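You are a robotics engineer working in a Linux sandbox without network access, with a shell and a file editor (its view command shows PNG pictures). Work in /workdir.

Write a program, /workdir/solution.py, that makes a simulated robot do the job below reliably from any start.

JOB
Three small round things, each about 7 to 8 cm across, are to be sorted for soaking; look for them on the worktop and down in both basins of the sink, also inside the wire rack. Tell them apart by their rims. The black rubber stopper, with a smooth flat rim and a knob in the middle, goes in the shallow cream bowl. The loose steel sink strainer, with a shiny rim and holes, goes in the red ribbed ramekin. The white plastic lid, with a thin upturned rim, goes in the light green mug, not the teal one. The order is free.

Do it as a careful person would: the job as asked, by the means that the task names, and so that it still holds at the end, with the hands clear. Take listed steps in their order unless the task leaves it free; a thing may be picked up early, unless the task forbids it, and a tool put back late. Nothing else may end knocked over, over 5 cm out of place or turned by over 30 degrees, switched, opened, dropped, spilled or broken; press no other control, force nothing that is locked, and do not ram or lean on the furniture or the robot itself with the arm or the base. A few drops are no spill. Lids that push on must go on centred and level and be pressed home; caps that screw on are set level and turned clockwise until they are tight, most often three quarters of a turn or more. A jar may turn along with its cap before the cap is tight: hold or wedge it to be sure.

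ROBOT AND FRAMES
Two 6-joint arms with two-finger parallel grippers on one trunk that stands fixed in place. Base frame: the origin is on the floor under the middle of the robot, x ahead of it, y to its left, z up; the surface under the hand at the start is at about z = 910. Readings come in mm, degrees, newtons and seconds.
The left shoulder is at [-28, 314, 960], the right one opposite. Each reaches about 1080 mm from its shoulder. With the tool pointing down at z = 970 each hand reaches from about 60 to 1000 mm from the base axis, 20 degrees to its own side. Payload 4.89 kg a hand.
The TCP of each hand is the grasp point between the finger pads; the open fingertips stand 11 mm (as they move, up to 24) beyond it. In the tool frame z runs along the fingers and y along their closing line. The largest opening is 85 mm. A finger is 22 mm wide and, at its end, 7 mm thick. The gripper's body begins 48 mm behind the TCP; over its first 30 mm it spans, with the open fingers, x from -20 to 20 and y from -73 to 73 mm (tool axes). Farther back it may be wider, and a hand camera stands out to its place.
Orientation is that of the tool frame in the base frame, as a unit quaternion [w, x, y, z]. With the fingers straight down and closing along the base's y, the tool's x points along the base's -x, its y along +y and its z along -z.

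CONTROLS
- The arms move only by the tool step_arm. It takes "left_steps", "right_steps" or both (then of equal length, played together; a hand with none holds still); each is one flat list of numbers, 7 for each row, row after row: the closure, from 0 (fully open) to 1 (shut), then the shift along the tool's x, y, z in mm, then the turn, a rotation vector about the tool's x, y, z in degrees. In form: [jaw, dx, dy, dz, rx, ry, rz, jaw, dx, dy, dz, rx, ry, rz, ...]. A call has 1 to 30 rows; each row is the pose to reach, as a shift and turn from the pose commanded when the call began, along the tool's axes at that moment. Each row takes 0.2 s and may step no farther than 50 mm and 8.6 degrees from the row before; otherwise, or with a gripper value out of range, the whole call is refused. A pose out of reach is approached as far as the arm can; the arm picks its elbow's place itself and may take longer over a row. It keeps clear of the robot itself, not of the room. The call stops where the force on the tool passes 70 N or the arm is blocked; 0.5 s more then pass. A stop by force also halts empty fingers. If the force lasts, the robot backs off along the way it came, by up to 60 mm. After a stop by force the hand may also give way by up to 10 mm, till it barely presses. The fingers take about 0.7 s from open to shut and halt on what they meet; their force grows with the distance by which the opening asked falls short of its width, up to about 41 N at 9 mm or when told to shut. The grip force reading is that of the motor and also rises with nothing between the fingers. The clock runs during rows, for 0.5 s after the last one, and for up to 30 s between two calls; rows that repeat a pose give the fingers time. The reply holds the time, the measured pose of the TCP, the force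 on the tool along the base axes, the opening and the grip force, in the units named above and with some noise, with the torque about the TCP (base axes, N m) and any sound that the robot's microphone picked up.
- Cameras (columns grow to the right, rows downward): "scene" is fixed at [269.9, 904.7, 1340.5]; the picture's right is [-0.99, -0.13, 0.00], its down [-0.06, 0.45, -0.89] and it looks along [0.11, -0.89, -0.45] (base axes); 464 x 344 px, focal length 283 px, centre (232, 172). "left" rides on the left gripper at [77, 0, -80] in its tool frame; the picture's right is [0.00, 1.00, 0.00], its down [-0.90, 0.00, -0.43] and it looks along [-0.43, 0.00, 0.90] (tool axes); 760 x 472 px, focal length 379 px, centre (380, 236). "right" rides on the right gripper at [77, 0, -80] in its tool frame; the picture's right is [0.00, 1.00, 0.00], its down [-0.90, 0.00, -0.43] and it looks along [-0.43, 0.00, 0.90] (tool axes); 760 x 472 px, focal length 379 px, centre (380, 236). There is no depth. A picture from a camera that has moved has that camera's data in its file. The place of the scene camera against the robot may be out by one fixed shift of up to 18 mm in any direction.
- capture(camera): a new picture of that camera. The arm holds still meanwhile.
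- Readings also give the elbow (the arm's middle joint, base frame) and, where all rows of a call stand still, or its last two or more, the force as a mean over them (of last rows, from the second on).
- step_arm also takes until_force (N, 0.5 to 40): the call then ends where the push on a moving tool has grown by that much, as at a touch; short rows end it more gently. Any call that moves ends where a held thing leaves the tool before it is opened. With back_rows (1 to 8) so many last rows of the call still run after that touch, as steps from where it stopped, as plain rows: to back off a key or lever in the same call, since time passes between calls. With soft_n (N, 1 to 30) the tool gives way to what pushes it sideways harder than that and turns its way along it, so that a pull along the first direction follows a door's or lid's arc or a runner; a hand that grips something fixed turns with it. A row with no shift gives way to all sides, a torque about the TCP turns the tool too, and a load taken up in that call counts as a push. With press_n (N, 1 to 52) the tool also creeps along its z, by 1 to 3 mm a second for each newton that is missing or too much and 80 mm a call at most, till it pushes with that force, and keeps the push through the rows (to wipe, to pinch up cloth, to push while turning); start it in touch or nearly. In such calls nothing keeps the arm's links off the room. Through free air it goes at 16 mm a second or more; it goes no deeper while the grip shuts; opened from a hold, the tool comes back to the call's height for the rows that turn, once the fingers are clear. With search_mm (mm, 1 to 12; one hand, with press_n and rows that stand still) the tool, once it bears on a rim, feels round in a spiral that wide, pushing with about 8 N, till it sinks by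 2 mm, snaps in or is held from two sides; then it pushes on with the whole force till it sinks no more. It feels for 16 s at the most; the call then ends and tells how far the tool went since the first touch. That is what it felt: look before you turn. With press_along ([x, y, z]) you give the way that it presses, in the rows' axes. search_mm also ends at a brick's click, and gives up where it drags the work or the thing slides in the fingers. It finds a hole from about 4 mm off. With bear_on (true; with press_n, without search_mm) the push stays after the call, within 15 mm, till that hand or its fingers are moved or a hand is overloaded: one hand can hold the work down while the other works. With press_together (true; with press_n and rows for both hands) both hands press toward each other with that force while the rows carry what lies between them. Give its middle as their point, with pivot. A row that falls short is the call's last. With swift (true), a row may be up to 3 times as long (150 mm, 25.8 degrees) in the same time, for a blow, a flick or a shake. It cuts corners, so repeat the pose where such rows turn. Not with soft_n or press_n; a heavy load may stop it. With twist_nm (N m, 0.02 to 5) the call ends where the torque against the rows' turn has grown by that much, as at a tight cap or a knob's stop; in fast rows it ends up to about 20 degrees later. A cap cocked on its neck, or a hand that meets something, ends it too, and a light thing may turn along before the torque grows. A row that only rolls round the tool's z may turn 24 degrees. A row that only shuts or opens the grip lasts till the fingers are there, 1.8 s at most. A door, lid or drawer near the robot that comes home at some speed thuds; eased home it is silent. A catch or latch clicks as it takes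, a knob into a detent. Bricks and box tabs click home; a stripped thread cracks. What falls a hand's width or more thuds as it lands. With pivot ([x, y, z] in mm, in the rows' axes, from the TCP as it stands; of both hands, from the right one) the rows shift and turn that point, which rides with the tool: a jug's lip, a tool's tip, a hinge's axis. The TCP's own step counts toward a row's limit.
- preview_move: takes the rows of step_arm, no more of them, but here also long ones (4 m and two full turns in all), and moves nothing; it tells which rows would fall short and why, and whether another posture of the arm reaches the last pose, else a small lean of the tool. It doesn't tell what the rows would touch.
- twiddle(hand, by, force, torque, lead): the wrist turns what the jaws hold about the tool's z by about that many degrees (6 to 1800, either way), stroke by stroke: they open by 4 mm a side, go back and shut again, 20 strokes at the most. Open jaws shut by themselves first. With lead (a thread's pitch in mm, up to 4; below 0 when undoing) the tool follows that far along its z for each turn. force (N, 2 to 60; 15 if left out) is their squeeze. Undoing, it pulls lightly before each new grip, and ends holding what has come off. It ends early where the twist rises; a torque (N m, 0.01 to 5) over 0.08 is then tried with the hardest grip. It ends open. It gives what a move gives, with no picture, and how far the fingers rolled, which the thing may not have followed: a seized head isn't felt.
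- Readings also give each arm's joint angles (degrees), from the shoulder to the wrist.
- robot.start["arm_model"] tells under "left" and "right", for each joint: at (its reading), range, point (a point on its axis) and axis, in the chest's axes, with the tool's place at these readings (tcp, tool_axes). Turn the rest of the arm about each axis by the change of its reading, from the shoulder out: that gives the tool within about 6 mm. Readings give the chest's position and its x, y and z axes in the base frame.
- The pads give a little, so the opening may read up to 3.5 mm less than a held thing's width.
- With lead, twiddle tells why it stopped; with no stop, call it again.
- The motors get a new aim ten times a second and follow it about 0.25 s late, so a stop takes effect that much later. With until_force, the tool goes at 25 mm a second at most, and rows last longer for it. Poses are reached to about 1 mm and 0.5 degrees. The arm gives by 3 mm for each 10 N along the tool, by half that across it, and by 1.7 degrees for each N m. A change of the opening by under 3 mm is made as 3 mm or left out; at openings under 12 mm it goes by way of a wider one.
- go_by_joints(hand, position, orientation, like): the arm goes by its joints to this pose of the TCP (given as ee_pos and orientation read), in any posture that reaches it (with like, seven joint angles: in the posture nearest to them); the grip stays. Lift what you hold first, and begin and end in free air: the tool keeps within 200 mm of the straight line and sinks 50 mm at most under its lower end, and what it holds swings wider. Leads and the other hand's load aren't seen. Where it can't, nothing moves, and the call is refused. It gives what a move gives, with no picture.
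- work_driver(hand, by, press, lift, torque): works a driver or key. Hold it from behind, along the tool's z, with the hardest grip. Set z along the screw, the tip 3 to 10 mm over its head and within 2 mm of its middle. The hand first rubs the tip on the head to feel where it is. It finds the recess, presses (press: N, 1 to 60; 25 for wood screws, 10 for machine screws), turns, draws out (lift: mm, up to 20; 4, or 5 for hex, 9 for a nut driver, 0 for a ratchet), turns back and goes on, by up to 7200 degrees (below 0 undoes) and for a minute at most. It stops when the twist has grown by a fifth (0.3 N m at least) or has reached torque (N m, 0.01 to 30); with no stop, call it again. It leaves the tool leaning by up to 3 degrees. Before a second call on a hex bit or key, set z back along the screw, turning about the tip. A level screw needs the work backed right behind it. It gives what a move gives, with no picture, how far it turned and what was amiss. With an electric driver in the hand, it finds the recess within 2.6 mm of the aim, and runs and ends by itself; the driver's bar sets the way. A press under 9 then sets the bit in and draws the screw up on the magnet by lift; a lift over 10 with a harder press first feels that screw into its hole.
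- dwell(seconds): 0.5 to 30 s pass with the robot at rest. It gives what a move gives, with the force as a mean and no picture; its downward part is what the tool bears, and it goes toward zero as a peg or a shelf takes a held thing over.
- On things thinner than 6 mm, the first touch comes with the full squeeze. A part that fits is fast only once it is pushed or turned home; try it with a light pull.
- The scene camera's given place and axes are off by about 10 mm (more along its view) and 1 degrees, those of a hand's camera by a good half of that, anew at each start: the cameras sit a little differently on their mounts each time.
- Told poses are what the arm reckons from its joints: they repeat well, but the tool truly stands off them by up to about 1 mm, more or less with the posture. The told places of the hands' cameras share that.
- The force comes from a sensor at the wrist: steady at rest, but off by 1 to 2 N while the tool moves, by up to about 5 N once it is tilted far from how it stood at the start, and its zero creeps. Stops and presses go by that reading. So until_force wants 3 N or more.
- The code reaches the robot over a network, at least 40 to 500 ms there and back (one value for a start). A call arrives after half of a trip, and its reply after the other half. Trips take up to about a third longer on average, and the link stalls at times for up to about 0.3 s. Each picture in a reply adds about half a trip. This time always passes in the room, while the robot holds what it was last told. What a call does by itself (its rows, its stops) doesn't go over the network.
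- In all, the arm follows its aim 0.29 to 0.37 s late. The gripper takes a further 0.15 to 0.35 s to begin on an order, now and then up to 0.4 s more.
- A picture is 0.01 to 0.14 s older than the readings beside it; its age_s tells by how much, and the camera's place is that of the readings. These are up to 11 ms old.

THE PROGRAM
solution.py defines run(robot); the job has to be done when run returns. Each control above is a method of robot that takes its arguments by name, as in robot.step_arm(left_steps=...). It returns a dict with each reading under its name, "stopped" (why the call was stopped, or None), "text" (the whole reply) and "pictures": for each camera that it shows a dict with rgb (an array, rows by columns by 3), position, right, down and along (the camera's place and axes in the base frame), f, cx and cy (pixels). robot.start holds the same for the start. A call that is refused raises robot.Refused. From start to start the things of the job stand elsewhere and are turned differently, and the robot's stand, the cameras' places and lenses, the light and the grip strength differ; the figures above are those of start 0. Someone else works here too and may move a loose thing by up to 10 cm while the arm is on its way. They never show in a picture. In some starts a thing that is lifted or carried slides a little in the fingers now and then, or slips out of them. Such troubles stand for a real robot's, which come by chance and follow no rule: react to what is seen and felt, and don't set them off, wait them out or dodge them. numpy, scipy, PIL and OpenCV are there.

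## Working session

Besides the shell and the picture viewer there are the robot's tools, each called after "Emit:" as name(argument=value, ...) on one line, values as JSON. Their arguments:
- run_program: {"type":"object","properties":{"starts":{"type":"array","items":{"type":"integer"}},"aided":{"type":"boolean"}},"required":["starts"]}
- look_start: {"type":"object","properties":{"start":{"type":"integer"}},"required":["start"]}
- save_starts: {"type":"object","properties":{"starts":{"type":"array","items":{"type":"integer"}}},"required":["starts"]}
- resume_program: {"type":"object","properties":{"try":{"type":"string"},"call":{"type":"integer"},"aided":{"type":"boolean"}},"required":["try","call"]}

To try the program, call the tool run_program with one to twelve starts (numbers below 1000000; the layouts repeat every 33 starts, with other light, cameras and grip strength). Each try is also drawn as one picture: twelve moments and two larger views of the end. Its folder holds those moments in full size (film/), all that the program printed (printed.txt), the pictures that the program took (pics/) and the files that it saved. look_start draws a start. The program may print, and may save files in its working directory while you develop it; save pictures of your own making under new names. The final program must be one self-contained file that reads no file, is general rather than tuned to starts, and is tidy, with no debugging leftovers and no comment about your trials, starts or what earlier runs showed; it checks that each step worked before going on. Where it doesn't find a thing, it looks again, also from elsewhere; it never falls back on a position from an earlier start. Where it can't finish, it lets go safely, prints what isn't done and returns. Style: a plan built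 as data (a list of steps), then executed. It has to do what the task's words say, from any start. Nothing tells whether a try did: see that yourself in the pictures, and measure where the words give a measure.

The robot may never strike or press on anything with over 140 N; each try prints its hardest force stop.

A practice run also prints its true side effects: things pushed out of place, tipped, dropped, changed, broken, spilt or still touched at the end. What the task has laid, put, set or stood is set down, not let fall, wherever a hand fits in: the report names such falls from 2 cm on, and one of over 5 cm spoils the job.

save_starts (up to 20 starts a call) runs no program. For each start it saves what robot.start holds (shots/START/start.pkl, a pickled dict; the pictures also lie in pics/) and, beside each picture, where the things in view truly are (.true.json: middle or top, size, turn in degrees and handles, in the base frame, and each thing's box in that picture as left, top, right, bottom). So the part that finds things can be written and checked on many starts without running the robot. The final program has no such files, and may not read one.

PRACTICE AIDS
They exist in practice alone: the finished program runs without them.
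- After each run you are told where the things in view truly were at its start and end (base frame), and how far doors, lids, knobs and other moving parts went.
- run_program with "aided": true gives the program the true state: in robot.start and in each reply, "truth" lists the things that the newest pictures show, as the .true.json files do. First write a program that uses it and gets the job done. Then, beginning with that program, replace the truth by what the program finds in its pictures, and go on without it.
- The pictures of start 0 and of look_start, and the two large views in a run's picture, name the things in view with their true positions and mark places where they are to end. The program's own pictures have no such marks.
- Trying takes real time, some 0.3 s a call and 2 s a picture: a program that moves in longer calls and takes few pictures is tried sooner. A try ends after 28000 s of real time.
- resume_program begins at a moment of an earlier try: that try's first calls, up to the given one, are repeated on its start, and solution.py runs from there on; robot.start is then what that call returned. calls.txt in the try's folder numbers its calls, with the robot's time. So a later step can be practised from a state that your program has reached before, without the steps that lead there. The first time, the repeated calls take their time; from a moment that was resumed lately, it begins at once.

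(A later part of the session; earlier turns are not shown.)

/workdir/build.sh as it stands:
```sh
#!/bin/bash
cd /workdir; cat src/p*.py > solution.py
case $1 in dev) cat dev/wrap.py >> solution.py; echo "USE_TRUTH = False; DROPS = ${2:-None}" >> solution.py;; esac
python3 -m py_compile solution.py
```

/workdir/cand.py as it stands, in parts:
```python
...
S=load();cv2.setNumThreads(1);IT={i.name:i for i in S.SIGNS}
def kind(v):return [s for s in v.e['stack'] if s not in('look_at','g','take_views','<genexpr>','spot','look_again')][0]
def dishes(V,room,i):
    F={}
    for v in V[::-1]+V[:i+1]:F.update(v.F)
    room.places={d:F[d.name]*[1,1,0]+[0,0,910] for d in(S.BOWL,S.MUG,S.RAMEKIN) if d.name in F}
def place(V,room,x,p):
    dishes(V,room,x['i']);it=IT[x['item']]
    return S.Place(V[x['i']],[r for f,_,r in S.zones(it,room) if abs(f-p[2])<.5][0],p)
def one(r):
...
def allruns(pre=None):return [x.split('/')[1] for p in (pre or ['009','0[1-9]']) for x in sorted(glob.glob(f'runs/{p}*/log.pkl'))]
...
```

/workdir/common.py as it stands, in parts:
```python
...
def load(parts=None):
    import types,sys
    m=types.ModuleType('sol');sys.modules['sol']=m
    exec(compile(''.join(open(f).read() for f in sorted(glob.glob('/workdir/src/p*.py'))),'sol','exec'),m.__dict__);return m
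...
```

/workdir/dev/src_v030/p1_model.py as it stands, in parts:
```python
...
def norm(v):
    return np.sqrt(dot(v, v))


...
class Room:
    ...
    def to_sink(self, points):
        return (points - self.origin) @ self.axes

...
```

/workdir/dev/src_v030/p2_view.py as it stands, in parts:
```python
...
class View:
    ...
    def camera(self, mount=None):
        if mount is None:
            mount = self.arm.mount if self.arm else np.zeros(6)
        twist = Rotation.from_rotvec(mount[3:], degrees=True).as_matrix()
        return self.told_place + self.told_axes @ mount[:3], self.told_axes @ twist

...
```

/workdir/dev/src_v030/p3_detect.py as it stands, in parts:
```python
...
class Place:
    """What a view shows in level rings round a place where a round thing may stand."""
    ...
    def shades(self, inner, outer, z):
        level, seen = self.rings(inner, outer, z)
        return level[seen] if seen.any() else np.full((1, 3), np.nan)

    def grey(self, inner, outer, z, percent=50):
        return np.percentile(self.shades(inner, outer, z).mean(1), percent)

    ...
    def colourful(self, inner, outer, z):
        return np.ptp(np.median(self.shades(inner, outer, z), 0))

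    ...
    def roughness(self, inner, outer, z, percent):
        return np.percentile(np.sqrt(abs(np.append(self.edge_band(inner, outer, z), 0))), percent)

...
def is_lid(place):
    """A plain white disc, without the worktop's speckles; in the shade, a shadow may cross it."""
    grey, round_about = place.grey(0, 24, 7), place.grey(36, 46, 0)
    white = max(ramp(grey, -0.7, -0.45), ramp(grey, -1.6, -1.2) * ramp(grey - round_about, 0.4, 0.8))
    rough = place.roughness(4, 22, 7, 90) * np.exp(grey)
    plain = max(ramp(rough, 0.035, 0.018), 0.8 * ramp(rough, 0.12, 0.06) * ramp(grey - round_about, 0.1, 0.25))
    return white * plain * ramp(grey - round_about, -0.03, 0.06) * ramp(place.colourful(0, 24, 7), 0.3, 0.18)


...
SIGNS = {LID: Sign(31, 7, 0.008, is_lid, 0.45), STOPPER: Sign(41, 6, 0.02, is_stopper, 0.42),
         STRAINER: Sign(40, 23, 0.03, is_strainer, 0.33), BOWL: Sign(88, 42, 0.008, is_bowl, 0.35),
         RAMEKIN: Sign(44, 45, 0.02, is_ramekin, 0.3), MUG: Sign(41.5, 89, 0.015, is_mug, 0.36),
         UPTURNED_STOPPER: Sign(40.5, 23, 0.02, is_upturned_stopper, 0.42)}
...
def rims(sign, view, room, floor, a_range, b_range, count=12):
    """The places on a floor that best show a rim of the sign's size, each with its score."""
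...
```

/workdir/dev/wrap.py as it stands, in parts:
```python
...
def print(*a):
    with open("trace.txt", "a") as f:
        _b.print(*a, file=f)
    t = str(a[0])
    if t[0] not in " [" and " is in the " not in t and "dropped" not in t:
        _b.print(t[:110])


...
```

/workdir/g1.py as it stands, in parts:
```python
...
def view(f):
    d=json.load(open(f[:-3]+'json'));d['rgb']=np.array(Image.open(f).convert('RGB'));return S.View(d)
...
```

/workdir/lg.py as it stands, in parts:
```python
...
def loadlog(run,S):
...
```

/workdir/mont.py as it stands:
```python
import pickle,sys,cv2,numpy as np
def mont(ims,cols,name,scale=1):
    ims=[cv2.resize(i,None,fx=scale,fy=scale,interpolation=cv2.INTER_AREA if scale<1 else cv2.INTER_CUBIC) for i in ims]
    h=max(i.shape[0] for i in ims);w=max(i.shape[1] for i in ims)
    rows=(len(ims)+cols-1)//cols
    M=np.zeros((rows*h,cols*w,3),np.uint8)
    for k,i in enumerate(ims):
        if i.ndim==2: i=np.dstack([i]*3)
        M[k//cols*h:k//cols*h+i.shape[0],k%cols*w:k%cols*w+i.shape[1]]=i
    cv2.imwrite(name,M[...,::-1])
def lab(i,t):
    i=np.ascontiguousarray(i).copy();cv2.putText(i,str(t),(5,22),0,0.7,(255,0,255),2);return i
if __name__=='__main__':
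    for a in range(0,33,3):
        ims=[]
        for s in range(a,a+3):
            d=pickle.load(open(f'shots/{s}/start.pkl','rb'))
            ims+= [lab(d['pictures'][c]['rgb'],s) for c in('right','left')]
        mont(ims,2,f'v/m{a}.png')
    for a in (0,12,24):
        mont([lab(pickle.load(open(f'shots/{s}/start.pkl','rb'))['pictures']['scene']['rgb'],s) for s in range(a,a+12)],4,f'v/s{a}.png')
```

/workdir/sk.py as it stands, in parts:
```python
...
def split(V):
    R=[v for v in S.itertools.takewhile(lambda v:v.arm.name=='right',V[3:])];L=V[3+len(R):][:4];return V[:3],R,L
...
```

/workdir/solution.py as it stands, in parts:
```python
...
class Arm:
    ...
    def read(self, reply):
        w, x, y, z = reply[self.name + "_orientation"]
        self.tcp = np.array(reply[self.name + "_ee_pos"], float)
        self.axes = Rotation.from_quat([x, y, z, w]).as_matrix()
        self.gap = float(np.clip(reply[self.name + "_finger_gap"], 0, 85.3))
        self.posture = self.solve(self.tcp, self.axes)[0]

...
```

Emit:
run_program(starts=[5011,5003,5008,5007,5009], aided=true)

```text
start 5011: the program ran to its end; ended at 685 s after 216 calls; force stops 0; side effects: none; picture: runs/031_start5011/film.png
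truly, at the start (base frame, mm): sink stopper middle [947.0, 423.0, 650.0], turned -65.0 degrees; cream bowl middle [750.0, -378.0, 932.0], turned -90.0 degrees; sink strainer middle [838.0, 23.0, 671.0], turned -90.0 degrees; ramekin middle [521.0, -297.0, 933.0], turned 71.0 degrees; plastic lid middle [754.0, -241.0, 915.0], turned -95.0 degrees; green mug middle [778.0, -557.0, 955.0], turned -76.0 degrees
truly, at the end (base frame, mm): sink stopper middle [751.0, -379.0, 929.0], turned -126.0 degrees; cream bowl middle [750.0, -378.0, 932.0], turned -90.0 degrees; sink strainer middle [521.0, -299.0, 951.0], turned -105.0 degrees; ramekin middle [521.0, -297.0, 933.0], turned 71.0 degrees; plastic lid middle [754.0, -241.0, 915.0], turned -95.0 degrees; green mug middle [778.0, -557.0, 955.0], turned -76.0 degrees
truly, parts that move: tap lever turns from 0 (shut) to 30 (open) degrees: -0 at the start, -0 to -0 on the way, -0 at the end; temperature collar turns from 0 (shut) to 90 (open) degrees: -0 at the start, -0 to -0 on the way, -0 at the end; tap spout turns from 0 (shut) to 60 (open) degrees: 0 at the start, 0 to 0 on the way, 0 at the end; soap pump slides from 0 (shut) to 13 (open) mm: -0 at the start, -0 to -0 on the way, -0 at the end; disposer button slides from 0 (shut) to 5 (open) mm: -0 at the start, -0 to -0 on the way, -0 at the end; grinding plate turns from 0 (shut) to 360 (open) degrees: 0 at the start, 0 to 0 on the way, 0 at the end
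the right camera cannot get a view of that place
sort: the plastic lid is nowhere to be seen
the plastic lid is NOT in the light green mug
[(False, 0.2, 0), (True, 1.9, 0), (True, 2.2, 3)]

start 5003: the program ran to its end; ended at 324 s after 93 calls; force stops 0; side effects: none; picture: runs/031_start5003/film.png
truly, at the start (base frame, mm): sink stopper middle [831.0, 894.0, 650.0], turned -11.0 degrees; cream bowl middle [877.0, 14.0, 932.0], turned -10.0 degrees; sink strainer middle [788.0, 323.0, 671.0], turned -90.0 degrees; ramekin middle [460.0, -126.0, 933.0], turned -1.0 degrees; plastic lid middle [561.0, 181.0, 915.0], turned -154.0 degrees; green mug middle [605.0, -318.0, 955.0], turned -50.0 degrees
truly, at the end (base frame, mm): sink stopper middle [876.0, 14.0, 929.0], turned -70.0 degrees; cream bowl middle [877.0, 14.0, 932.0], turned -10.0 degrees; sink strainer middle [459.0, -127.0, 951.0], turned -135.0 degrees; ramekin middle [460.0, -126.0, 933.0], turned -1.0 degrees; plastic lid middle [592.0, -305.0, 922.0], turned 161.0 degrees; green mug middle [605.0, -318.0, 955.0], turned -50.0 degrees
truly, parts that move: dishwasher program dial turns from 0 (shut) to 240 (open) degrees: 0 at the start, 0 to 0 on the way, 0 at the end; tap lever turns from 0 (shut) to 30 (open) degrees: -0 at the start, -0 to -0 on the way, -0 at the end; temperature collar turns from 0 (shut) to 90 (open) degrees: -0 at the start, -0 to -0 on the way, -0 at the end; tap spout turns from 0 (shut) to 60 (open) degrees: 0 at the start, 0 to 0 on the way, 0 at the end; grinding plate turns from 0 (shut) to 360 (open) degrees: 0 at the start, 0 to 0 on the way, 0 at the end; disposer button slides from 0 (shut) to 5 (open) mm: -0 at the start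, -0 to -0 on the way, -0 at the end; right sink cupboard door turns from 0 (shut) to 108 (open) degrees: 0 at the start, 0 to 0 on the way, 0 at the end
[(True, 1.7, 0), (True, 1.8, 0), (True, 2.2, 2)]

start 5008: the program ran to its end; ended at 368 s after 103 calls; force stops 0; side effects: none; picture: runs/031_start5008/film.png
truly, at the start (base frame, mm): sink stopper middle [503.0, 345.0, 650.0], turned -146.0 degrees; cream bowl middle [618.0, -318.0, 932.0], turned 42.0 degrees; sink strainer middle [637.0, -27.0, 671.0], turned -90.0 degrees; ramekin middle [324.0, -524.0, 933.0], turned -93.0 degrees; plastic lid middle [334.0, -137.0, 915.0], turned 86.0 degrees; green mug middle [613.0, -536.0, 955.0], turned -80.0 degrees
truly, at the end (base frame, mm): sink stopper middle [619.0, -317.0, 929.0], turned -175.0 degrees; cream bowl middle [618.0, -318.0, 932.0], turned 41.0 degrees; sink strainer middle [325.0, -525.0, 951.0], turned 180.0 degrees; ramekin middle [324.0, -524.0, 933.0], turned -93.0 degrees; plastic lid middle [611.0, -517.0, 922.0], turned 41.0 degrees; green mug middle [613.0, -536.0, 955.0], turned -80.0 degrees
truly, parts that move: disposer button slides from 0 (shut) to 5 (open) mm: -0 at the start, -0 to -0 on the way, -0 at the end; tap lever turns from 0 (shut) to 30 (open) degrees: -0 at the start, -0 to -0 on the way, -0 at the end; temperature collar turns from 0 (shut) to 90 (open) degrees: -0 at the start, -0 to -0 on the way, -0 at the end; tap spout turns from 0 (shut) to 60 (open) degrees: 0 at the start, 0 to 0 on the way, 0 at the end; grinding plate turns from 0 (shut) to 360 (open) degrees: 0 at the start, 0 to 0 on the way, 0 at the end
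[(True, 1.7, 0), (True, 1.6, 0), (True, 1.8, 2)]

start 5007: the program ran to its end; ended at 453 s after 120 calls; force stops 0; side effects: none; picture: runs/031_start5007/film.png
truly, at the start (base frame, mm): sink stopper middle [716.0, 624.0, 650.0], turned -163.0 degrees; cream bowl middle [748.0, -165.0, 932.0], turned -107.0 degrees; sink strainer middle [737.0, 73.0, 671.0], turned -90.0 degrees; ramekin middle [465.0, -616.0, 933.0], turned 142.0 degrees; plastic lid middle [418.0, -79.0, 915.0], turned 174.0 degrees; green mug middle [609.0, -413.0, 955.0], turned 128.0 degrees
truly, at the end (base frame, mm): sink stopper middle [751.0, -166.0, 929.0], turned 96.0 degrees; cream bowl middle [748.0, -165.0, 932.0], turned -108.0 degrees; sink strainer middle [465.0, -617.0, 951.0], turned -161.0 degrees; ramekin middle [465.0, -616.0, 933.0], turned 142.0 degrees; plastic lid middle [622.0, -427.0, 922.0], turned 129.0 degrees; green mug middle [609.0, -413.0, 955.0], turned 128.0 degrees
truly, parts that move: dishwasher program dial turns from 0 (shut) to 240 (open) degrees: 0 at the start, 0 to 0 on the way, 0 at the end; temperature collar turns from 0 (shut) to 90 (open) degrees: -0 at the start, -0 to -0 on the way, -0 at the end; tap spout turns from 0 (shut) to 60 (open) degrees: 0 at the start, 0 to 0 on the way, 0 at the end; grinding plate turns from 0 (shut) to 360 (open) degrees: 0 at the start, 0 to 0 on the way, 0 at the end; left sink cupboard door turns from 0 (shut) to 108 (open) degrees: 0 at the start, 0 to 0 on the way, 0 at the end; disposer button slides from 0 (shut) to 5 (open) mm: -0 at the start, -0 to -0 on the way, -0 at the end; right sink cupboard door turns from 0 (shut) to 108 (open) degrees: 0 at the start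, 0 to 0 on the way, 0 at the end
the sink strainer slipped out of the fingers
the fingers missed the sink strainer
[(True, 1.3, 0), (True, 1.9, 0), (True, 1.8, 1)]

start 5009: the program ran to its end; ended at 369 s after 113 calls; force stops 0; side effects: none; picture: runs/031_start5009/film.png
truly, at the start (base frame, mm): sink stopper middle [640.0, 380.0, 650.0], turned 53.0 degrees; cream bowl middle [676.0, -235.0, 932.0], turned -27.0 degrees; sink strainer middle [687.0, 23.0, 671.0], turned -90.0 degrees; ramekin middle [337.0, -511.0, 933.0], turned 103.0 degrees; plastic lid middle [504.0, -447.0, 915.0], turned -134.0 degrees; green mug middle [666.0, -519.0, 955.0], turned -91.0 degrees
truly, at the end (base frame, mm): sink stopper middle [676.0, -234.0, 929.0], turned 83.0 degrees; cream bowl middle [676.0, -235.0, 932.0], turned -27.0 degrees; sink strainer middle [339.0, -511.0, 951.0], turned -135.0 degrees; ramekin middle [337.0, -511.0, 933.0], turned 102.0 degrees; plastic lid middle [667.0, -500.0, 922.0], turned -119.0 degrees; green mug middle [666.0, -519.0, 955.0], turned -91.0 degrees
truly, parts that move: tap lever turns from 0 (shut) to 30 (open) degrees: -0 at the start, -0 to -0 on the way, -0 at the end; temperature collar turns from 0 (shut) to 90 (open) degrees: -0 at the start, -0 to -0 on the way, -0 at the end; tap spout turns from 0 (shut) to 60 (open) degrees: 0 at the start, 0 to 0 on the way, 0 at the end; grinding plate turns from 0 (shut) to 360 (open) degrees: 0 at the start, 0 to 0 on the way, 0 at the end
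the fingers missed the plastic lid
[(True, 1.2, 0), (True, 1.9, 0), (True, 2.2, 2)]
```

```bash
cd /workdir && cat > lidf.py <<'EOF'
from cand import *
V,room,A,D=loadlog('031_start5011',S)
np.set_printoptions(precision=2,suppress=True,linewidth=200)
for v in V:
    t=v.F.get('plastic lid')
    if t is None:continue
    dishes(V,room,v.index)
    t=t*[1,1,0]+[0,0,910]
    rg=[(m-15,m+15) for m in room.to_sink(t)[:2]]
    c=list(S.rims(S.SIGNS[S.LID],v,room,910.,*rg))
    if not c:continue
    s,p=c[0];P=S.Place(v,room,p)
    print(v.index,v.arm.name,kind(v),f'rim {s:.2f} test {S.is_lid(P):.2f} grey {P.grey(0,24,7):.2f} round {P.grey(36,46,0):.2f} rough {P.roughness(4,22,7,90)*np.exp(P.grey(0,24,7)):.3f} col {P.colourful(0,24,7):.2f}',np.median(P.shades(0,24,7),0),np.median(P.shades(36,46,0),0))
EOF
python3 lidf.py; ls *.py | tr '\n' ' '; ls cache | wc -l
```

```text
0 right calibrate rim 0.76 test 0.21 grey -0.26 round -0.44 rough 0.009 col 0.27 [-0.12 -0.25 -0.4 ] [-0.34 -0.43 -0.54]
1 right calibrate rim 0.66 test 0.28 grey -0.29 round -0.47 rough 0.007 col 0.27 [-0.16 -0.28 -0.42] [-0.37 -0.46 -0.57]
2 right calibrate rim 0.79 test 0.26 grey -0.26 round -0.43 rough 0.006 col 0.27 [-0.13 -0.26 -0.4 ] [-0.32 -0.42 -0.54]
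4 left calibrate rim 0.66 test 0.40 grey -0.24 round -0.46 rough 0.006 col 0.25 [-0.11 -0.22 -0.37] [-0.36 -0.45 -0.57]
5 left calibrate rim 0.68 test 0.42 grey -0.26 round -0.47 rough 0.006 col 0.25 [-0.13 -0.24 -0.38] [-0.37 -0.46 -0.57]
6 left calibrate rim 0.71 test 0.31 grey -0.26 round -0.41 rough 0.006 col 0.26 [-0.13 -0.24 -0.4 ] [-0.31 -0.4  -0.51]
7 left calibrate rim 0.77 test 0.44 grey -0.24 round -0.41 rough 0.005 col 0.25 [-0.12 -0.23 -0.37] [-0.32 -0.4  -0.51]
19 right look_for rim 0.87 test 0.10 grey -0.35 round -0.56 rough 0.008 col 0.29 [-0.21 -0.35 -0.5 ] [-0.45 -0.56 -0.68]
22 right look_for rim 0.61 test 0.27 grey -0.29 round -0.40 rough 0.007 col 0.27 [-0.16 -0.29 -0.43] [-0.31 -0.4  -0.5 ]
23 right look_for rim 0.63 test 0.29 grey -0.23 round -0.33 rough 0.007 col 0.27 [-0.1  -0.22 -0.36] [-0.23 -0.33 -0.43]
25 right look_for rim 0.81 test 0.17 grey -0.39 round -0.56 rough 0.007 col 0.28 [-0.26 -0.38 -0.54] [-0.45 -0.56 -0.67]
27 right look_for rim 0.77 test 0.30 grey -0.26 round -0.43 rough 0.006 col 0.26 [-0.14 -0.26 -0.4 ] [-0.33 -0.42 -0.54]
30 left look_for rim 0.51 test 0.45 grey -0.27 round -0.35 rough 0.005 col 0.25 [-0.15 -0.26 -0.39] [-0.27 -0.34 -0.44]
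46 right look_for rim 0.83 test 0.05 grey -0.39 round -0.54 rough 0.008 col 0.29 [-0.26 -0.39 -0.55] [-0.43 -0.54 -0.65]
48 left look_for rim 0.45 test 0.47 grey -0.22 round -0.46 rough 0.009 col 0.24 [-0.1  -0.21 -0.35] [-0.38 -0.45 -0.55]
50 left look_for rim 0.86 test 0.40 grey -0.33 round -0.55 rough 0.005 col 0.25 [-0.21 -0.32 -0.46] [-0.45 -0.54 -0.67]
51 right look_for rim 0.88 test 0.19 grey -0.37 round -0.58 rough 0.008 col 0.28 [-0.23 -0.36 -0.51] [-0.47 -0.57 -0.69]
54 left look_for rim 0.68 test 0.49 grey -0.27 round -0.47 rough 0.006 col 0.24 [-0.16 -0.26 -0.4 ] [-0.38 -0.46 -0.57]
57 right look_for rim 0.30 test 0.14 grey -0.20 round -0.43 rough 0.056 col 0.28 [-0.07 -0.19 -0.34] [-0.35 -0.43 -0.51]
66 right look_for rim 0.87 test 0.19 grey -0.36 round -0.57 rough 0.008 col 0.28 [-0.23 -0.36 -0.51] [-0.46 -0.56 -0.69]
69 right take rim 0.57 test 0.21 grey -0.30 round -0.49 rough 0.006 col 0.27 [-0.17 -0.29 -0.44] [-0.38 -0.48 -0.59]
70 right put_in rim 0.69 test 0.15 grey -0.31 round -0.45 rough 0.008 col 0.28 [-0.17 -0.3  -0.46] [-0.34 -0.44 -0.56]
71 right views_into rim 0.73 test 0.28 grey -0.29 round -0.43 rough 0.008 col 0.27 [-0.16 -0.28 -0.42] [-0.33 -0.42 -0.54]
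74 right views_into rim 0.82 test 0.21 grey -0.30 round -0.51 rough 0.006 col 0.27 [-0.17 -0.29 -0.44] [-0.4  -0.5  -0.62]
75 right views_into rim 0.69 test 0.28 grey -0.20 round -0.35 rough 0.009 col 0.27 [-0.07 -0.19 -0.33] [-0.25 -0.34 -0.46]
ba.py ba2.py cand.py common.py crops.py d1.py d2.py d3.py d4.py ends.py endv.py ev.py fake.py feat.py fv.py g1.py g2.py g3.py g4.py g5.py g6.py g7.py g8.py g9.py geo.py hd.py hd2.py hd3.py ins.py ins2.py ins3.py lg.py lidf.py lm.py m10.py m2.py m3.py m4.py m5.py m6.py m7.py m8.py m9.py mont.py pr.py prof.py pv.py replay.py rm.py rm2.py rp.py rz.py sk.py sk2.py solution.py t1.py t2.py t3.py t5.py t6.py t7.py tab.py tab2.py up.py ur.py wh.py 131
```

```bash
cd /workdir && for s in 5003 5008 5011; do echo $s; ls runs/030_start$s/pics | grep png | tr '\n' ' '; echo; done | cut -c1-900; cat common.py | head -30
```

```text
5003
000_left.png 000_right.png 000_scene.png 004_right.png 006_right.png 009_right.png 011_right.png 015_left.png 018_left.png 020_left.png 023_left.png 027_left.png 030_left.png 032_left.png 035_left.png 037_left.png 040_left.png 047_right.png 054_right.png 062_right.png 069_left.png 079_left.png 081_left.png 090_left.png 097_left.png 102_left.png 109_left.png 119_right.png 121_right.png 126_left.png 131_right.png 
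5008
000_left.png 000_right.png 000_scene.png 004_right.png 007_right.png 010_right.png 013_right.png 018_left.png 021_left.png 024_left.png 026_left.png 031_left.png 034_left.png 036_left.png 040_left.png 043_left.png 046_left.png 052_right.png 059_right.png 061_right.png 069_right.png 075_right.png 077_right.png 091_left.png 093_left.png 101_left.png 111_right.png 117_left.png 131_right.png 137_right.png 144_right.png 146_right.png 148_right.png 150_right.png 
5011
000_left.png 000_right.png 000_scene.png 004_right.png 007_right.png 009_right.png 012_right.png 017_left.png 019_left.png 022_left.png 025_left.png 029_left.png 033_left.png 036_left.png 040_left.png 043_left.png 046_left.png 050_right.png 053_right.png 055_right.png 057_right.png 060_right.png 062_right.png 069_left.png 074_right.png 077_right.png 079_right.png 081_right.png 084_right.png 086_right.png 088_right.png 091_right.png 093_right.png 098_left.png 102_left.png 104_left.png 106_left.png 109_left.png 111_left.png 113_left.png 116_left.png 118_left.png 120_left.png 122_left.png 128_right.png 134_left.png 136_left.png 138_left.png 140_left.png 143_left.png 147_right.png 149_right.png 154_left.png 156_left.png 159_left.png 161_left.png 167_right.png 172_left.png 177_right.png 182_left.png 187_right.png 190_right.png 192_right.png 194_right.png 196_right.png 198_right.png 200_right.
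import json,pickle,glob,numpy as np
def load(parts=None):
    import types,sys
    m=types.ModuleType('sol');sys.modules['sol']=m
    exec(compile(''.join(open(f).read() for f in sorted(glob.glob('/workdir/src/p*.py'))),'sol','exec'),m.__dict__);return m
def truth(s):
    s%=33;T={}
    for c in ('scene','left','right'):
        for t in json.load(open(f'/workdir/shots/{s}/pics/000_{c}.true.json'))['things']:T[t['name']]=t
    a=np.radians(T["sink strainer"]["yaw"]+90);R=np.array([[np.cos(a),-np.sin(a)],[np.sin(a),np.cos(a)]])
    o=np.array(T['sink strainer']['centre'][:2])-R@[265,-290];return T,np.array([*o,a])
def feet(T):
    F={}
    for n,k in(('sink stopper',)*2,('sink strainer',)*2,('plastic lid',)*2,('cream bowl',)*2,('red ramekin','ramekin'),('light green mug','green mug')):
        if k not in T:continue
        t=T[k];p=np.array(t['centre'][:2]+[t['foot_top_z'][0]])
        if k=='green mug':a=np.radians(t['yaw']);p[:2]-=18.5*np.array([np.cos(a),np.sin(a)])
        F[n]=p
    return F
```

```bash
cd /workdir; cat ev.py; cat feat.py | head -40; ls runs | cut -d_ -f1 | uniq -c | tr '\n' ' '; ls runs/*/log.pkl | wc -l
```

```text
from cand import *
def sc(a):
    r,names=a;V,room,A,D=loadlog(r,S);out=[]
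    for x in one(r):
        if not any(n in x['item'] for n in names):continue
        it=IT[x['item']];b={0:(0,None),1:(0,None),2:(0,None)}
        for (s,p),l in zip(x['C'],x['lab']):
            if s>b[l][0]:
                s=s*np.nan_to_num(S.SIGNS[it].test(place(V,room,x,p)))
                if s>b[l][0]:b[l]=(float(s),p)
        out.append(dict(x,ts=b[1][0],te=None if b[1][1] is None else S.norm(b[1][1]-x['t']),fs=b[0][0],fp=b[0][1],fl=None if b[0][1] is None else room.to_sink(b[0][1]),ds=b[2][0],id=(r[:3]+r[9:],x['i'])))
    return out
if __name__=='__main__':
    names=sys.argv[1].split(',');runs=allruns(sys.argv[2:]);t=time.time();R=sum(Pool(2).map(sc,[(r,names) for r in runs],1),[]);pickle.dump(R,open('ev.pkl','wb'));print('time',round(time.time()-t))
    for it in S.SIGNS:
        X=[x for x in R if x['item']==it.name]
        if not X:continue
        print('==',it.name)
        for lbl,G in(('near',[x for x in X if x['vis']>.9 and x['dist']<330]),('far',[x for x in X if x['vis']>.9 and 330<=x['dist']<560]),('partnear',[x for x in X if .3<x['vis']<=.9 and x['dist']<330])):
            if not G:continue
            E=[x['te'] for x in G if x['ts']>.2] or [0]
            print(' ',lbl,len(G),'score',np.percentile([x['ts'] for x in G],[0,10,50,90]).round(2),'err',np.percentile(E,[50,90,100]).round(1),'low',[(*x['id'],round(x['ts'],2)) for x in sorted(G,key=lambda x:x['ts'])[:4]])
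        best={r[:3]+r[9:]:round(max([x['ts'] for x in X if x['run']==r and x['kind'] in('calibrate','survey')] or [0]),2) for r in runs};print('  survey best',sorted(best.items(),key=lambda x:x[1])[:6])
        print('  false',[(*x['id'],round(x['fs'],2),'T%.2f'%x['ts'],x['fl'].astype(int).tolist(),None if x['t'] is None else round(S.norm(x['fp']-x['t']))) for x in sorted(X,key=lambda x:-x['fs']*(x['fs']>x['ts']-.1))[:7] if x['fs']>0.1 and x['fs']>x['ts']-.1])
from cand import *
RED,GRN,YEL=S.RED,S.GREEN,S.YELLOW
F={'stopper':dict(test=S.is_stopper,grey=lambda p:p.grey(22,38,6),ring=lambda p:p.grey(45,53,0)-p.grey(59,67,0),ring25=lambda p:p.grey(45,53,0,25)-p.grey(59,67,0),knob=lambda p:p.roundness(18,20,24,.02),knob2=lambda p:p.roundness(18,20,24,.06),green=lambda p:p.tint(GRN,28,38,6),col=lambda p:p.colourful(28,38,6),kb=lambda p:p.grey(0,16,24)-p.grey(37,40,6)),
'strainer':dict(test=S.is_strainer,pin=lambda p:p.grey(0,5,28,75)-p.grey(9,17,8,70),kr=lambda p:p.roughness(2,6,27,75),floor=lambda p:p.grey(9,17,8),red=lambda p:p.tint(RED,20,38,15,75)),
'ramekin':dict(test=S.is_ramekin,r92=lambda p:p.tint(RED,42,47,45,92),r80=lambda p:p.tint(RED,42,47,45,80),rin=lambda p:p.tint(RED,30,38,45,90),col=lambda p:p.colourful(0,38,45)),
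'bowl':dict(test=S.is_bowl,yel=lambda p:p.tint(YEL,55,82,42),gb=lambda p:p.tint((0,1,-1),55,82,42),gbo=lambda p:p.tint((0,1,-1),55,82,42)-p.tint((0,1,-1),94,104,42,30))}
def feats(a):
    r,k=a;V,room,A,D=loadlog(r,S);o=[]
    for x in one(r):
        if k not in x['item']:continue
        for (s,p),l in zip(x['C'],x['lab']):
            if l or s>.22:
                P=S.Place(V[x['i']],room,p);o.append((l,r[:3]+r[9:],x['i'],room.to_sink(p).astype(int).tolist(),round(S.norm(p-P.view.camera()[0])),x['vis'],s,*[f(P) for f in F[k].values()]))
    return o
if __name__=='__main__':
    np.set_printoptions(precision=3,suppress=True,linewidth=200)
    for k in sys.argv[1].split(','):
        O=sum(Pool(2).map(feats,[(r,k) for r in allruns(sys.argv[2:])],1),[]);pickle.dump(O,open(f'cache/f_{k}.pk','wb'))
        X=np.array([o[6:] for o in O]);l=np.array([o[0] for o in O]);vis=np.array([o[5] for o in O]);print('==',k)
        for j,n in enumerate(['rim']+list(F[k])):
            q=lambda m:np.nanpercentile(X[m,j],[0,5,50,95,100]) if m.any() else None
            print(f' {n:8}true',q((l==1)&(vis>.7)),' false',q((l==0)&(X[:,0]*X[:,1]>.15)),' dish',q(l==2))
      1 003       1 004       1 005       1 006       1 007       1 008       1 009       4 010       6 011      12 012      12 013       6 014       6 015       1 016       1 017       6 018      12 019      12 020      12 022      12 023       9 024       2 025      12 026       8 027       8 028       8 029      12 030       5 031 85
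```

```bash
cd /workdir && cat > lidf.py <<'EOF'
from cand import *
def feats(r):
    V,room,A,D=loadlog(r,S);o=[]
    for x in one(r):
        if x['item']!='plastic lid':continue
        for (s,p),l in zip(x['C'],x['lab']):
            if l or s>.22:
                P=place(V,room,x,p)
                o.append(dict(l=l,run=r,i=x['i'],p=p,loc=room.to_sink(p),dist=S.norm(p-P.view.camera()[0]),vis=x['vis'],s=s,kind=x['kind'],
                  grey=P.grey(0,24,7),round=P.grey(36,46,0),rough=P.roughness(4,22,7,90),c=np.median(P.shades(0,24,7),0),cr=np.median(P.shades(36,46,0),0),t=x['t']))
    return o
if __name__=='__main__':
    t=time.time();O=sum(Pool(2).map(feats,allruns(),1),[]);pickle.dump(O,open('lidf.pkl','wb'));print(len(O),time.time()-t)
EOF
timeout 570 python3 lidf.py
```

```text
(no output)
```

```bash
cd /workdir && ls -la lidf.pkl; ls cache/*.pkl | wc -l; python3 -c "
from cand import *
print([r for r in allruns() if not os.path.exists(f'cache/{r}.pkl')])"; time python3 lidf.py
```

```text
-rw-r--r-- 1 agent agent 1868302 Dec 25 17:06 lidf.pkl
143
['028_start4110', '028_start4113', '028_start4116', '028_start4123', '029_start4019', '029_start4110', '029_start4113', '029_start4130', '029_start4134', '029_start4138', '029_start4142', '029_start4151', '031_start5003', '031_start5007', '031_start5008', '031_start5009', '031_start5011']
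Still running in the background as job /tmp/bash_jobs.1000/28cb32d80155 (pid 11472).
```

```bash
cd /workdir && cat > mv.py <<'EOF'
import sys,glob,numpy as np
from PIL import Image
from mont import *
P=[f'runs/{a.split(":")[0]}/pics/{n}.png' for a in sys.argv[1:] for n in a.split(':')[1].split(',')]
n=len(P);cols=4 if n>6 else 3 if n>4 else 2
mont([lab(np.array(Image.open(p).convert('RGB')),p.split('/')[1][9:]+' '+p.split('/')[-1][:-4]) for p in P],cols,'v/a.png',min(1,1750/760/cols))
EOF
ls runs/030_start5011/pics | grep png | tail -n 20 | tr '\n' ' '; python3 mv.py 030_start5003:040_left,069_left,079_left,081_left 030_start5008:046_left,091_left,093_left,101_left
```

```text
196_right.png 198_right.png 200_right.png 202_right.png 205_right.png 207_right.png 209_right.png 211_right.png 214_right.png 220_left.png 228_left.png 230_left.png 245_right.png 251_right.png 257_right.png 263_left.png 269_left.png 278_right.png 280_right.png 282_right.png 
```

View /workdir/v/a.png

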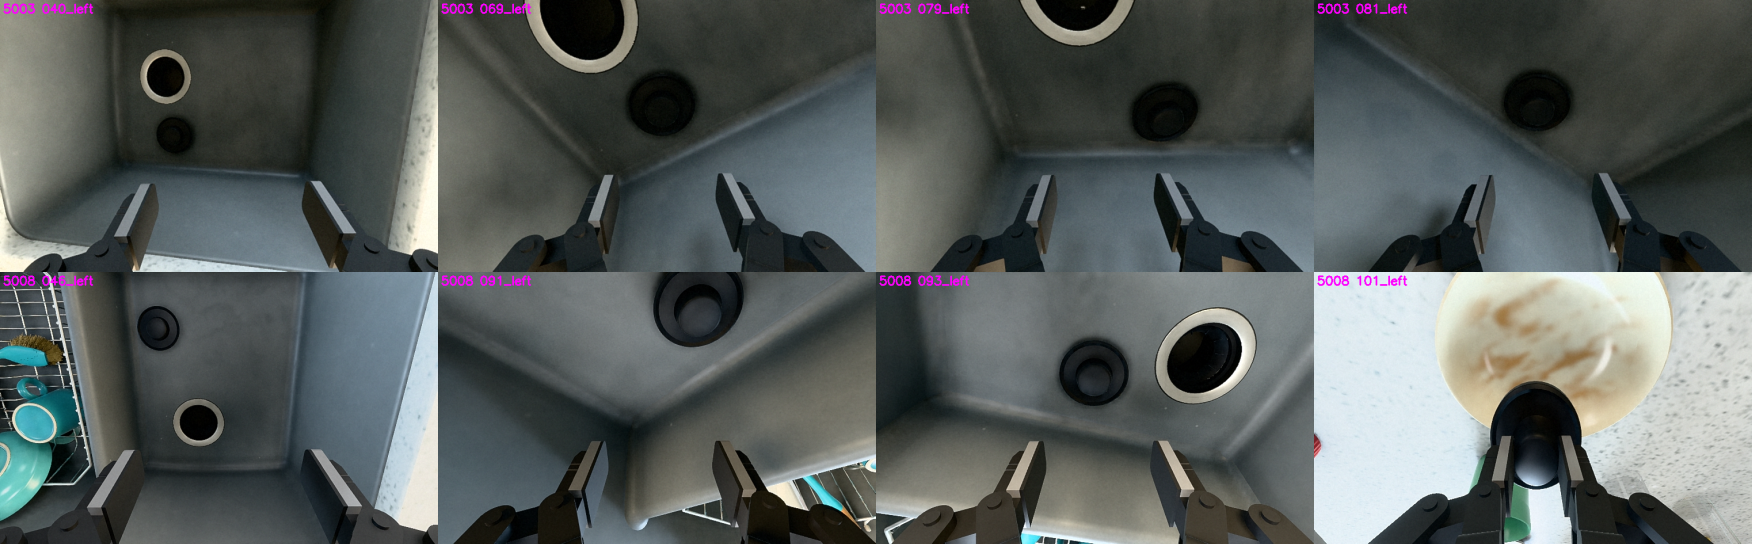

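```bash
cd /workdir && cat /tmp/bash_jobs.1000/28cb32d80155/stdout | tail -3; cat > lidg.py <<'EOF'
import pickle,numpy as np
O=pickle.load(open('lidf.pkl','rb'))
ramp=lambda v,a,b:np.clip((v-a)/(b-a),0,1)
A=lambda k:np.array([o[k] for o in O])
l,s,grey,rnd,rough,c,cr,vis,dist=map(A,'l s grey round rough c cr vis dist'.split());rough=rough*np.exp(grey)
np.set_printoptions(precision=2,suppress=True,linewidth=200)
white=np.maximum(ramp(grey,-.7,-.45),ramp(grey,-1.6,-1.2)*ramp(grey-rnd,.4,.8))
plain=np.maximum(ramp(rough,.035,.018),.8*ramp(rough,.12,.06)*ramp(grey-rnd,.1,.25))
br=ramp(grey-rnd,-.03,.06);ab=np.ptp(c,axis=1);rel=np.ptp(c-cr,axis=1)
T=(l==1)&(vis>.9)&(dist<560)
for n,x in dict(s=s,grey=grey,d=grey-rnd,rough=rough*100,ab=ab,rel=rel).items():print(n,np.nanpercentile(x[T],[0,1,5,50,95,99,100]))
def rep(name,sc):
    sc=np.nan_to_num(sc);F=np.flatnonzero(l==0);F=F[np.argsort(-sc[F])][:8]
    print(name,'true',np.percentile(sc[T],[1,5,10,50]),'n<.45',(sc[T]<.45).sum(),T.sum(),'false>.45',(sc[l==0]>.45).sum(),'>.225',(sc[l==0]>.225).sum())
    for i in F[:6]:print('    ',O[i]['run'],O[i]['i'],O[i]['loc'].astype(int),f'{sc[i]:.2f} rim {s[i]:.2f} g {grey[i]:.2f} d {grey[i]-rnd[i]:.2f} r {rough[i]:.3f} ab {ab[i]:.2f} rel {rel[i]:.2f}',None if O[i]['t'] is None else np.linalg.norm(O[i]['p']-O[i]['t']).round())
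rep('now',s*white*plain*br*ramp(ab,.3,.18))
rep('nocol',s*white*plain*br)
rep('abs.6',s*white*plain*br*ramp(ab,.65,.45))
rep('rel',s*white*plain*br*ramp(ab,.7,.5)*ramp(np.minimum(ab,rel),.3,.18))
EOF
python3 lidg.py
```

```text
143
['028_start4110', '028_start4113', '028_start4116', '028_start4123', '029_start4019', '029_start4110', '029_start4113', '029_start4130', '029_start4134', '029_start4138', '029_start4142', '029_start4151', '031_start5003', '031_start5007', '031_start5008', '031_start5009', '031_start5011']
31581 694.1556403636932
s [0.16 0.19 0.25 0.75 0.88 0.91 0.94]
grey [-0.39 -0.3  -0.16  0.1   0.28  0.33  0.4 ]
d [-0.06  0.    0.04  0.16  0.36  0.62  0.75]
rough [0.12 0.16 0.32 1.06 4.03 7.34 8.63]
ab [0.   0.   0.01 0.04 0.19 0.26 0.29]
rel [0.   0.   0.01 0.05 0.08 0.11 0.18]
now true [0.   0.09 0.16 0.73] n<.45 105 611 false>.45 0 >.225 733
     014_start10 20 [  81 -240  655] 0.37 rim 0.37 g -0.21 d 0.46 r 0.013 ab 0.16 rel 0.10 478.0
     012_start11 2 [ 231 -640  917] 0.37 rim 0.47 g 0.18 d 0.25 r 0.028 ab 0.06 rel 0.09 226.0
     018_start11 2 [ 230 -640  918] 0.36 rim 0.45 g 0.18 d 0.25 r 0.028 ab 0.06 rel 0.09 226.0
     013_start30 26 [ 104 -181  655] 0.36 rim 0.36 g 0.06 d 1.15 r 0.004 ab 0.03 rel 0.15 718.0
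     013_start30 2 [ 103 -179  655] 0.35 rim 0.35 g 0.08 d 1.08 r 0.004 ab 0.01 rel 0.16 562.0
     013_start22 8 [  29 -278  655] 0.35 rim 0.35 g -0.03 d 0.28 r 0.017 ab 0.14 rel 0.26 284.0
nocol true [0.   0.1  0.18 0.74] n<.45 93 611 false>.45 1 >.225 1419
     018_start10 22 [337 -99 654] 0.45 rim 0.45 g -0.89 d 0.81 r 0.010 ab 1.30 rel 0.39 529.0
     027_start3003 4 [317 -96 655] 0.42 rim 0.43 g -1.18 d 0.80 r 0.018 ab 1.20 rel 0.57 725.0
     013_start21 19 [307 -57 655] 0.42 rim 0.42 g -0.98 d 1.03 r 0.008 ab 1.23 rel 0.65 782.0
     031_start5011 30 [ 328 -102  655] 0.41 rim 0.41 g -1.02 d 0.90 r 0.011 ab 1.17 rel 0.63 538.0
     014_start4 23 [ 330 -130  655] 0.41 rim 0.41 g -1.06 d 0.95 r 0.008 ab 1.09 rel 0.64 862.0
     029_start4134 22 [ 374 -101  655] 0.41 rim 0.41 g -0.69 d 0.99 r 0.015 ab 1.07 rel 0.34 633.0
abs.6 true [0.   0.1  0.18 0.74] n<.45 93 611 false>.45 0 >.225 843
     029_start4151 11 [ 269 -101  655] 0.38 rim 0.47 g -0.41 d 0.28 r 0.060 ab 0.41 rel 0.25 732.0
     013_start22 25 [ 230 -792  910] 0.37 rim 0.37 g -0.29 d 0.33 r 0.000 ab 0.24 rel 0.23 98.0
     014_start10 20 [  81 -240  655] 0.37 rim 0.37 g -0.21 d 0.46 r 0.013 ab 0.16 rel 0.10 478.0
     028_start4113 8 [  95 -354  655] 0.37 rim 0.37 g -0.43 d 0.18 r 0.013 ab 0.27 rel 0.05 377.0
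     012_start11 2 [ 231 -640  917] 0.37 rim 0.47 g 0.18 d 0.25 r 0.028 ab 0.06 rel 0.09 226.0
     011_start1 0 [  54 -902  910] 0.37 rim 0.37 g -0.29 d 0.22 r 0.000 ab 0.19 rel 0.22 256.0
rel true [0.   0.1  0.18 0.74] n<.45 93 611 false>.45 0 >.225 813
     014_start10 20 [  81 -240  655] 0.37 rim 0.37 g -0.21 d 0.46 r 0.013 ab 0.16 rel 0.10 478.0
     028_start4113 8 [  95 -354  655] 0.37 rim 0.37 g -0.43 d 0.18 r 0.013 ab 0.27 rel 0.05 377.0
     012_start11 2 [ 231 -640  917] 0.37 rim 0.47 g 0.18 d 0.25 r 0.028 ab 0.06 rel 0.09 226.0
     027_start3003 18 [ 269 -881  910] 0.36 rim 0.36 g 0.13 d 0.07 r 0.012 ab 0.26 rel 0.18 150.0
     018_start11 2 [ 230 -640  918] 0.36 rim 0.45 g 0.18 d 0.25 r 0.028 ab 0.06 rel 0.09 226.0
     013_start30 26 [ 104 -181  655] 0.36 rim 0.36 g 0.06 d 1.15 r 0.004 ab 0.03 rel 0.15 718.0
```

```bash
cd /workdir && python3 - <<'EOF'
p='src/p3_detect.py';s=open(p).read()
s=s.replace('''without the worktop's speckles; in the shade, a shadow may cross it."""''','''without the worktop's speckles; a shadow may cross it or tint it."""''')
s=s.replace("ramp(place.colourful(0, 24, 7), 0.3, 0.18)","ramp(place.colourful(0, 24, 7), 0.65, 0.45)")
open(p,'w').write(s)
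EOF
./build.sh; grep -n "def is_lid" -A8 solution.py; ls shots | wc -l; du -sh shots runs; df -h . | tail -1
```

```text
776:def is_lid(place):
777-    """A plain white disc, without the worktop's speckles; a shadow may cross it or tint it."""
778-    grey, round_about = place.grey(0, 24, 7), place.grey(36, 46, 0)
779-    white = max(ramp(grey, -0.7, -0.45), ramp(grey, -1.6, -1.2) * ramp(grey - round_about, 0.4, 0.8))
780-    rough = place.roughness(4, 22, 7, 90) * np.exp(grey)
781-    plain = max(ramp(rough, 0.035, 0.018), 0.8 * ramp(rough, 0.12, 0.06) * ramp(grey - round_about, 0.1, 0.25))
782-    return white * plain * ramp(grey - round_about, -0.03, 0.06) * ramp(place.colourful(0, 24, 7), 0.65, 0.45)
783-
784-
41
156M	shots
6.0G	runs
/dev/vda        252G  7.7G   74G  10% /
```

Emit:
save_starts(starts=[6000,6001,6002,6003,6004,6005,6006,6007,6008,6009,6010,6011,6012,6013,6014,6015,6016,6017,6018,6019])

```text
shots/6000: start.pkl, pics/000_scene.true.json, pics/000_right.true.json, pics/000_left.true.json
shots/6001: start.pkl, pics/000_scene.true.json, pics/000_right.true.json, pics/000_left.true.json
shots/6002: start.pkl, pics/000_scene.true.json, pics/000_right.true.json, pics/000_left.true.json
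shots/6003: start.pkl, pics/000_scene.true.json, pics/000_right.true.json, pics/000_left.true.json
shots/6004: start.pkl, pics/000_scene.true.json, pics/000_right.true.json, pics/000_left.true.json
shots/6005: start.pkl, pics/000_scene.true.json, pics/000_right.true.json, pics/000_left.true.json
shots/6006: start.pkl, pics/000_scene.true.json, pics/000_right.true.json, pics/000_left.true.json
shots/6007: start.pkl, pics/000_scene.true.json, pics/000_right.true.json, pics/000_left.true.json
shots/6008: start.pkl, pics/000_scene.true.json, pics/000_right.true.json, pics/000_left.true.json
shots/6009: start.pkl, pics/000_scene.true.json, pics/000_right.true.json, pics/000_left.true.json
shots/6010: start.pkl, pics/000_scene.true.json, pics/000_right.true.json, pics/000_left.true.json
shots/6011: start.pkl, pics/000_scene.true.json, pics/000_right.true.json, pics/000_left.true.json
shots/6012: start.pkl, pics/000_scene.true.json, pics/000_right.true.json, pics/000_left.true.json
shots/6013: start.pkl, pics/000_scene.true.json, pics/000_right.true.json, pics/000_left.true.json
shots/6014: start.pkl, pics/000_scene.true.json, pics/000_right.true.json, pics/000_left.true.json
shots/6015: start.pkl, pics/000_scene.true.json, pics/000_right.true.json, pics/000_left.true.json
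shots/6016: start.pkl, pics/000_scene.true.json, pics/000_right.true.json, pics/000_left.true.json
shots/6017: start.pkl, pics/000_scene.true.json, pics/000_right.true.json, pics/000_left.true.json
shots/6018: start.pkl, pics/000_scene.true.json, pics/000_right.true.json, pics/000_left.true.json
shots/6019: start.pkl, pics/000_scene.true.json, pics/000_right.true.json, pics/000_left.true.json
```

Emit:
save_starts(starts=[6020,6021,6022,6023,6024,6025,6026,6027,6028,6029,6030,6031,6032,6033,6034,6035,6036,6037,6038,6039])

```text
shots/6020: start.pkl, pics/000_scene.true.json, pics/000_right.true.json, pics/000_left.true.json
shots/6021: start.pkl, pics/000_scene.true.json, pics/000_right.true.json, pics/000_left.true.json
shots/6022: start.pkl, pics/000_scene.true.json, pics/000_right.true.json, pics/000_left.true.json
shots/6023: start.pkl, pics/000_scene.true.json, pics/000_right.true.json, pics/000_left.true.json
shots/6024: start.pkl, pics/000_scene.true.json, pics/000_right.true.json, pics/000_left.true.json
shots/6025: start.pkl, pics/000_scene.true.json, pics/000_right.true.json, pics/000_left.true.json
shots/6026: start.pkl, pics/000_scene.true.json, pics/000_right.true.json, pics/000_left.true.json
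shots/6027: start.pkl, pics/000_scene.true.json, pics/000_right.true.json, pics/000_left.true.json
shots/6028: start.pkl, pics/000_scene.true.json, pics/000_right.true.json, pics/000_left.true.json
shots/6029: start.pkl, pics/000_scene.true.json, pics/000_right.true.json, pics/000_left.true.json
shots/6030: start.pkl, pics/000_scene.true.json, pics/000_right.true.json, pics/000_left.true.json
shots/6031: start.pkl, pics/000_scene.true.json, pics/000_right.true.json, pics/000_left.true.json
shots/6032: start.pkl, pics/000_scene.true.json, pics/000_right.true.json, pics/000_left.true.json
shots/6033: start.pkl, pics/000_scene.true.json, pics/000_right.true.json, pics/000_left.true.json
shots/6034: start.pkl, pics/000_scene.true.json, pics/000_right.true.json, pics/000_left.true.json
shots/6035: start.pkl, pics/000_scene.true.json, pics/000_right.true.json, pics/000_left.true.json
shots/6036: start.pkl, pics/000_scene.true.json, pics/000_right.true.json, pics/000_left.true.json
shots/6037: start.pkl, pics/000_scene.true.json, pics/000_right.true.json, pics/000_left.true.json
shots/6038: start.pkl, pics/000_scene.true.json, pics/000_right.true.json, pics/000_left.true.json
shots/6039: start.pkl, pics/000_scene.true.json, pics/000_right.true.json, pics/000_left.true.json
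```

Emit:
save_starts(starts=[6040,6041,6042,6043,6044,6045,6046,6047,6048,6049,6050,6051,6052,6053,6054,6055,6056,6057,6058,6059])

```text
shots/6040: start.pkl, pics/000_scene.true.json, pics/000_right.true.json, pics/000_left.true.json
shots/6041: start.pkl, pics/000_scene.true.json, pics/000_right.true.json, pics/000_left.true.json
shots/6042: start.pkl, pics/000_scene.true.json, pics/000_right.true.json, pics/000_left.true.json
shots/6043: start.pkl, pics/000_scene.true.json, pics/000_right.true.json, pics/000_left.true.json
shots/6044: start.pkl, pics/000_scene.true.json, pics/000_right.true.json, pics/000_left.true.json
shots/6045: start.pkl, pics/000_scene.true.json, pics/000_right.true.json, pics/000_left.true.json
shots/6046: start.pkl, pics/000_scene.true.json, pics/000_right.true.json, pics/000_left.true.json
shots/6047: start.pkl, pics/000_scene.true.json, pics/000_right.true.json, pics/000_left.true.json
shots/6048: start.pkl, pics/000_scene.true.json, pics/000_right.true.json, pics/000_left.true.json
shots/6049: start.pkl, pics/000_scene.true.json, pics/000_right.true.json, pics/000_left.true.json
shots/6050: start.pkl, pics/000_scene.true.json, pics/000_right.true.json, pics/000_left.true.json
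shots/6051: start.pkl, pics/000_scene.true.json, pics/000_right.true.json, pics/000_left.true.json
shots/6052: start.pkl, pics/000_scene.true.json, pics/000_right.true.json, pics/000_left.true.json
shots/6053: start.pkl, pics/000_scene.true.json, pics/000_right.true.json, pics/000_left.true.json
shots/6054: start.pkl, pics/000_scene.true.json, pics/000_right.true.json, pics/000_left.true.json
shots/6055: start.pkl, pics/000_scene.true.json, pics/000_right.true.json, pics/000_left.true.json
shots/6056: start.pkl, pics/000_scene.true.json, pics/000_right.true.json, pics/000_left.true.json
shots/6057: start.pkl, pics/000_scene.true.json, pics/000_right.true.json, pics/000_left.true.json
shots/6058: start.pkl, pics/000_scene.true.json, pics/000_right.true.json, pics/000_left.true.json
shots/6059: start.pkl, pics/000_scene.true.json, pics/000_right.true.json, pics/000_left.true.json
```

Emit:
save_starts(starts=[6060,6061,6062,6063,6064,6065,6066,6067,6068,6069,6070,6071,6072,6073,6074,6075,6076,6077,6078,6079])

```text
shots/6060: start.pkl, pics/000_scene.true.json, pics/000_right.true.json, pics/000_left.true.json
shots/6061: start.pkl, pics/000_scene.true.json, pics/000_right.true.json, pics/000_left.true.json
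shots/6062: start.pkl, pics/000_scene.true.json, pics/000_right.true.json, pics/000_left.true.json
shots/6063: start.pkl, pics/000_scene.true.json, pics/000_right.true.json, pics/000_left.true.json
shots/6064: start.pkl, pics/000_scene.true.json, pics/000_right.true.json, pics/000_left.true.json
shots/6065: start.pkl, pics/000_scene.true.json, pics/000_right.true.json, pics/000_left.true.json
shots/6066: start.pkl, pics/000_scene.true.json, pics/000_right.true.json, pics/000_left.true.json
shots/6067: start.pkl, pics/000_scene.true.json, pics/000_right.true.json, pics/000_left.true.json
shots/6068: start.pkl, pics/000_scene.true.json, pics/000_right.true.json, pics/000_left.true.json
shots/6069: start.pkl, pics/000_scene.true.json, pics/000_right.true.json, pics/000_left.true.json
shots/6070: start.pkl, pics/000_scene.true.json, pics/000_right.true.json, pics/000_left.true.json
shots/6071: start.pkl, pics/000_scene.true.json, pics/000_right.true.json, pics/000_left.true.json
shots/6072: start.pkl, pics/000_scene.true.json, pics/000_right.true.json, pics/000_left.true.json
shots/6073: start.pkl, pics/000_scene.true.json, pics/000_right.true.json, pics/000_left.true.json
shots/6074: start.pkl, pics/000_scene.true.json, pics/000_right.true.json, pics/000_left.true.json
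shots/6075: start.pkl, pics/000_scene.true.json, pics/000_right.true.json, pics/000_left.true.json
shots/6076: start.pkl, pics/000_scene.true.json, pics/000_right.true.json, pics/000_left.true.json
shots/6077: start.pkl, pics/000_scene.true.json, pics/000_right.true.json, pics/000_left.true.json
shots/6078: start.pkl, pics/000_scene.true.json, pics/000_right.true.json, pics/000_left.true.json
shots/6079: start.pkl, pics/000_scene.true.json, pics/000_right.true.json, pics/000_left.true.json
```

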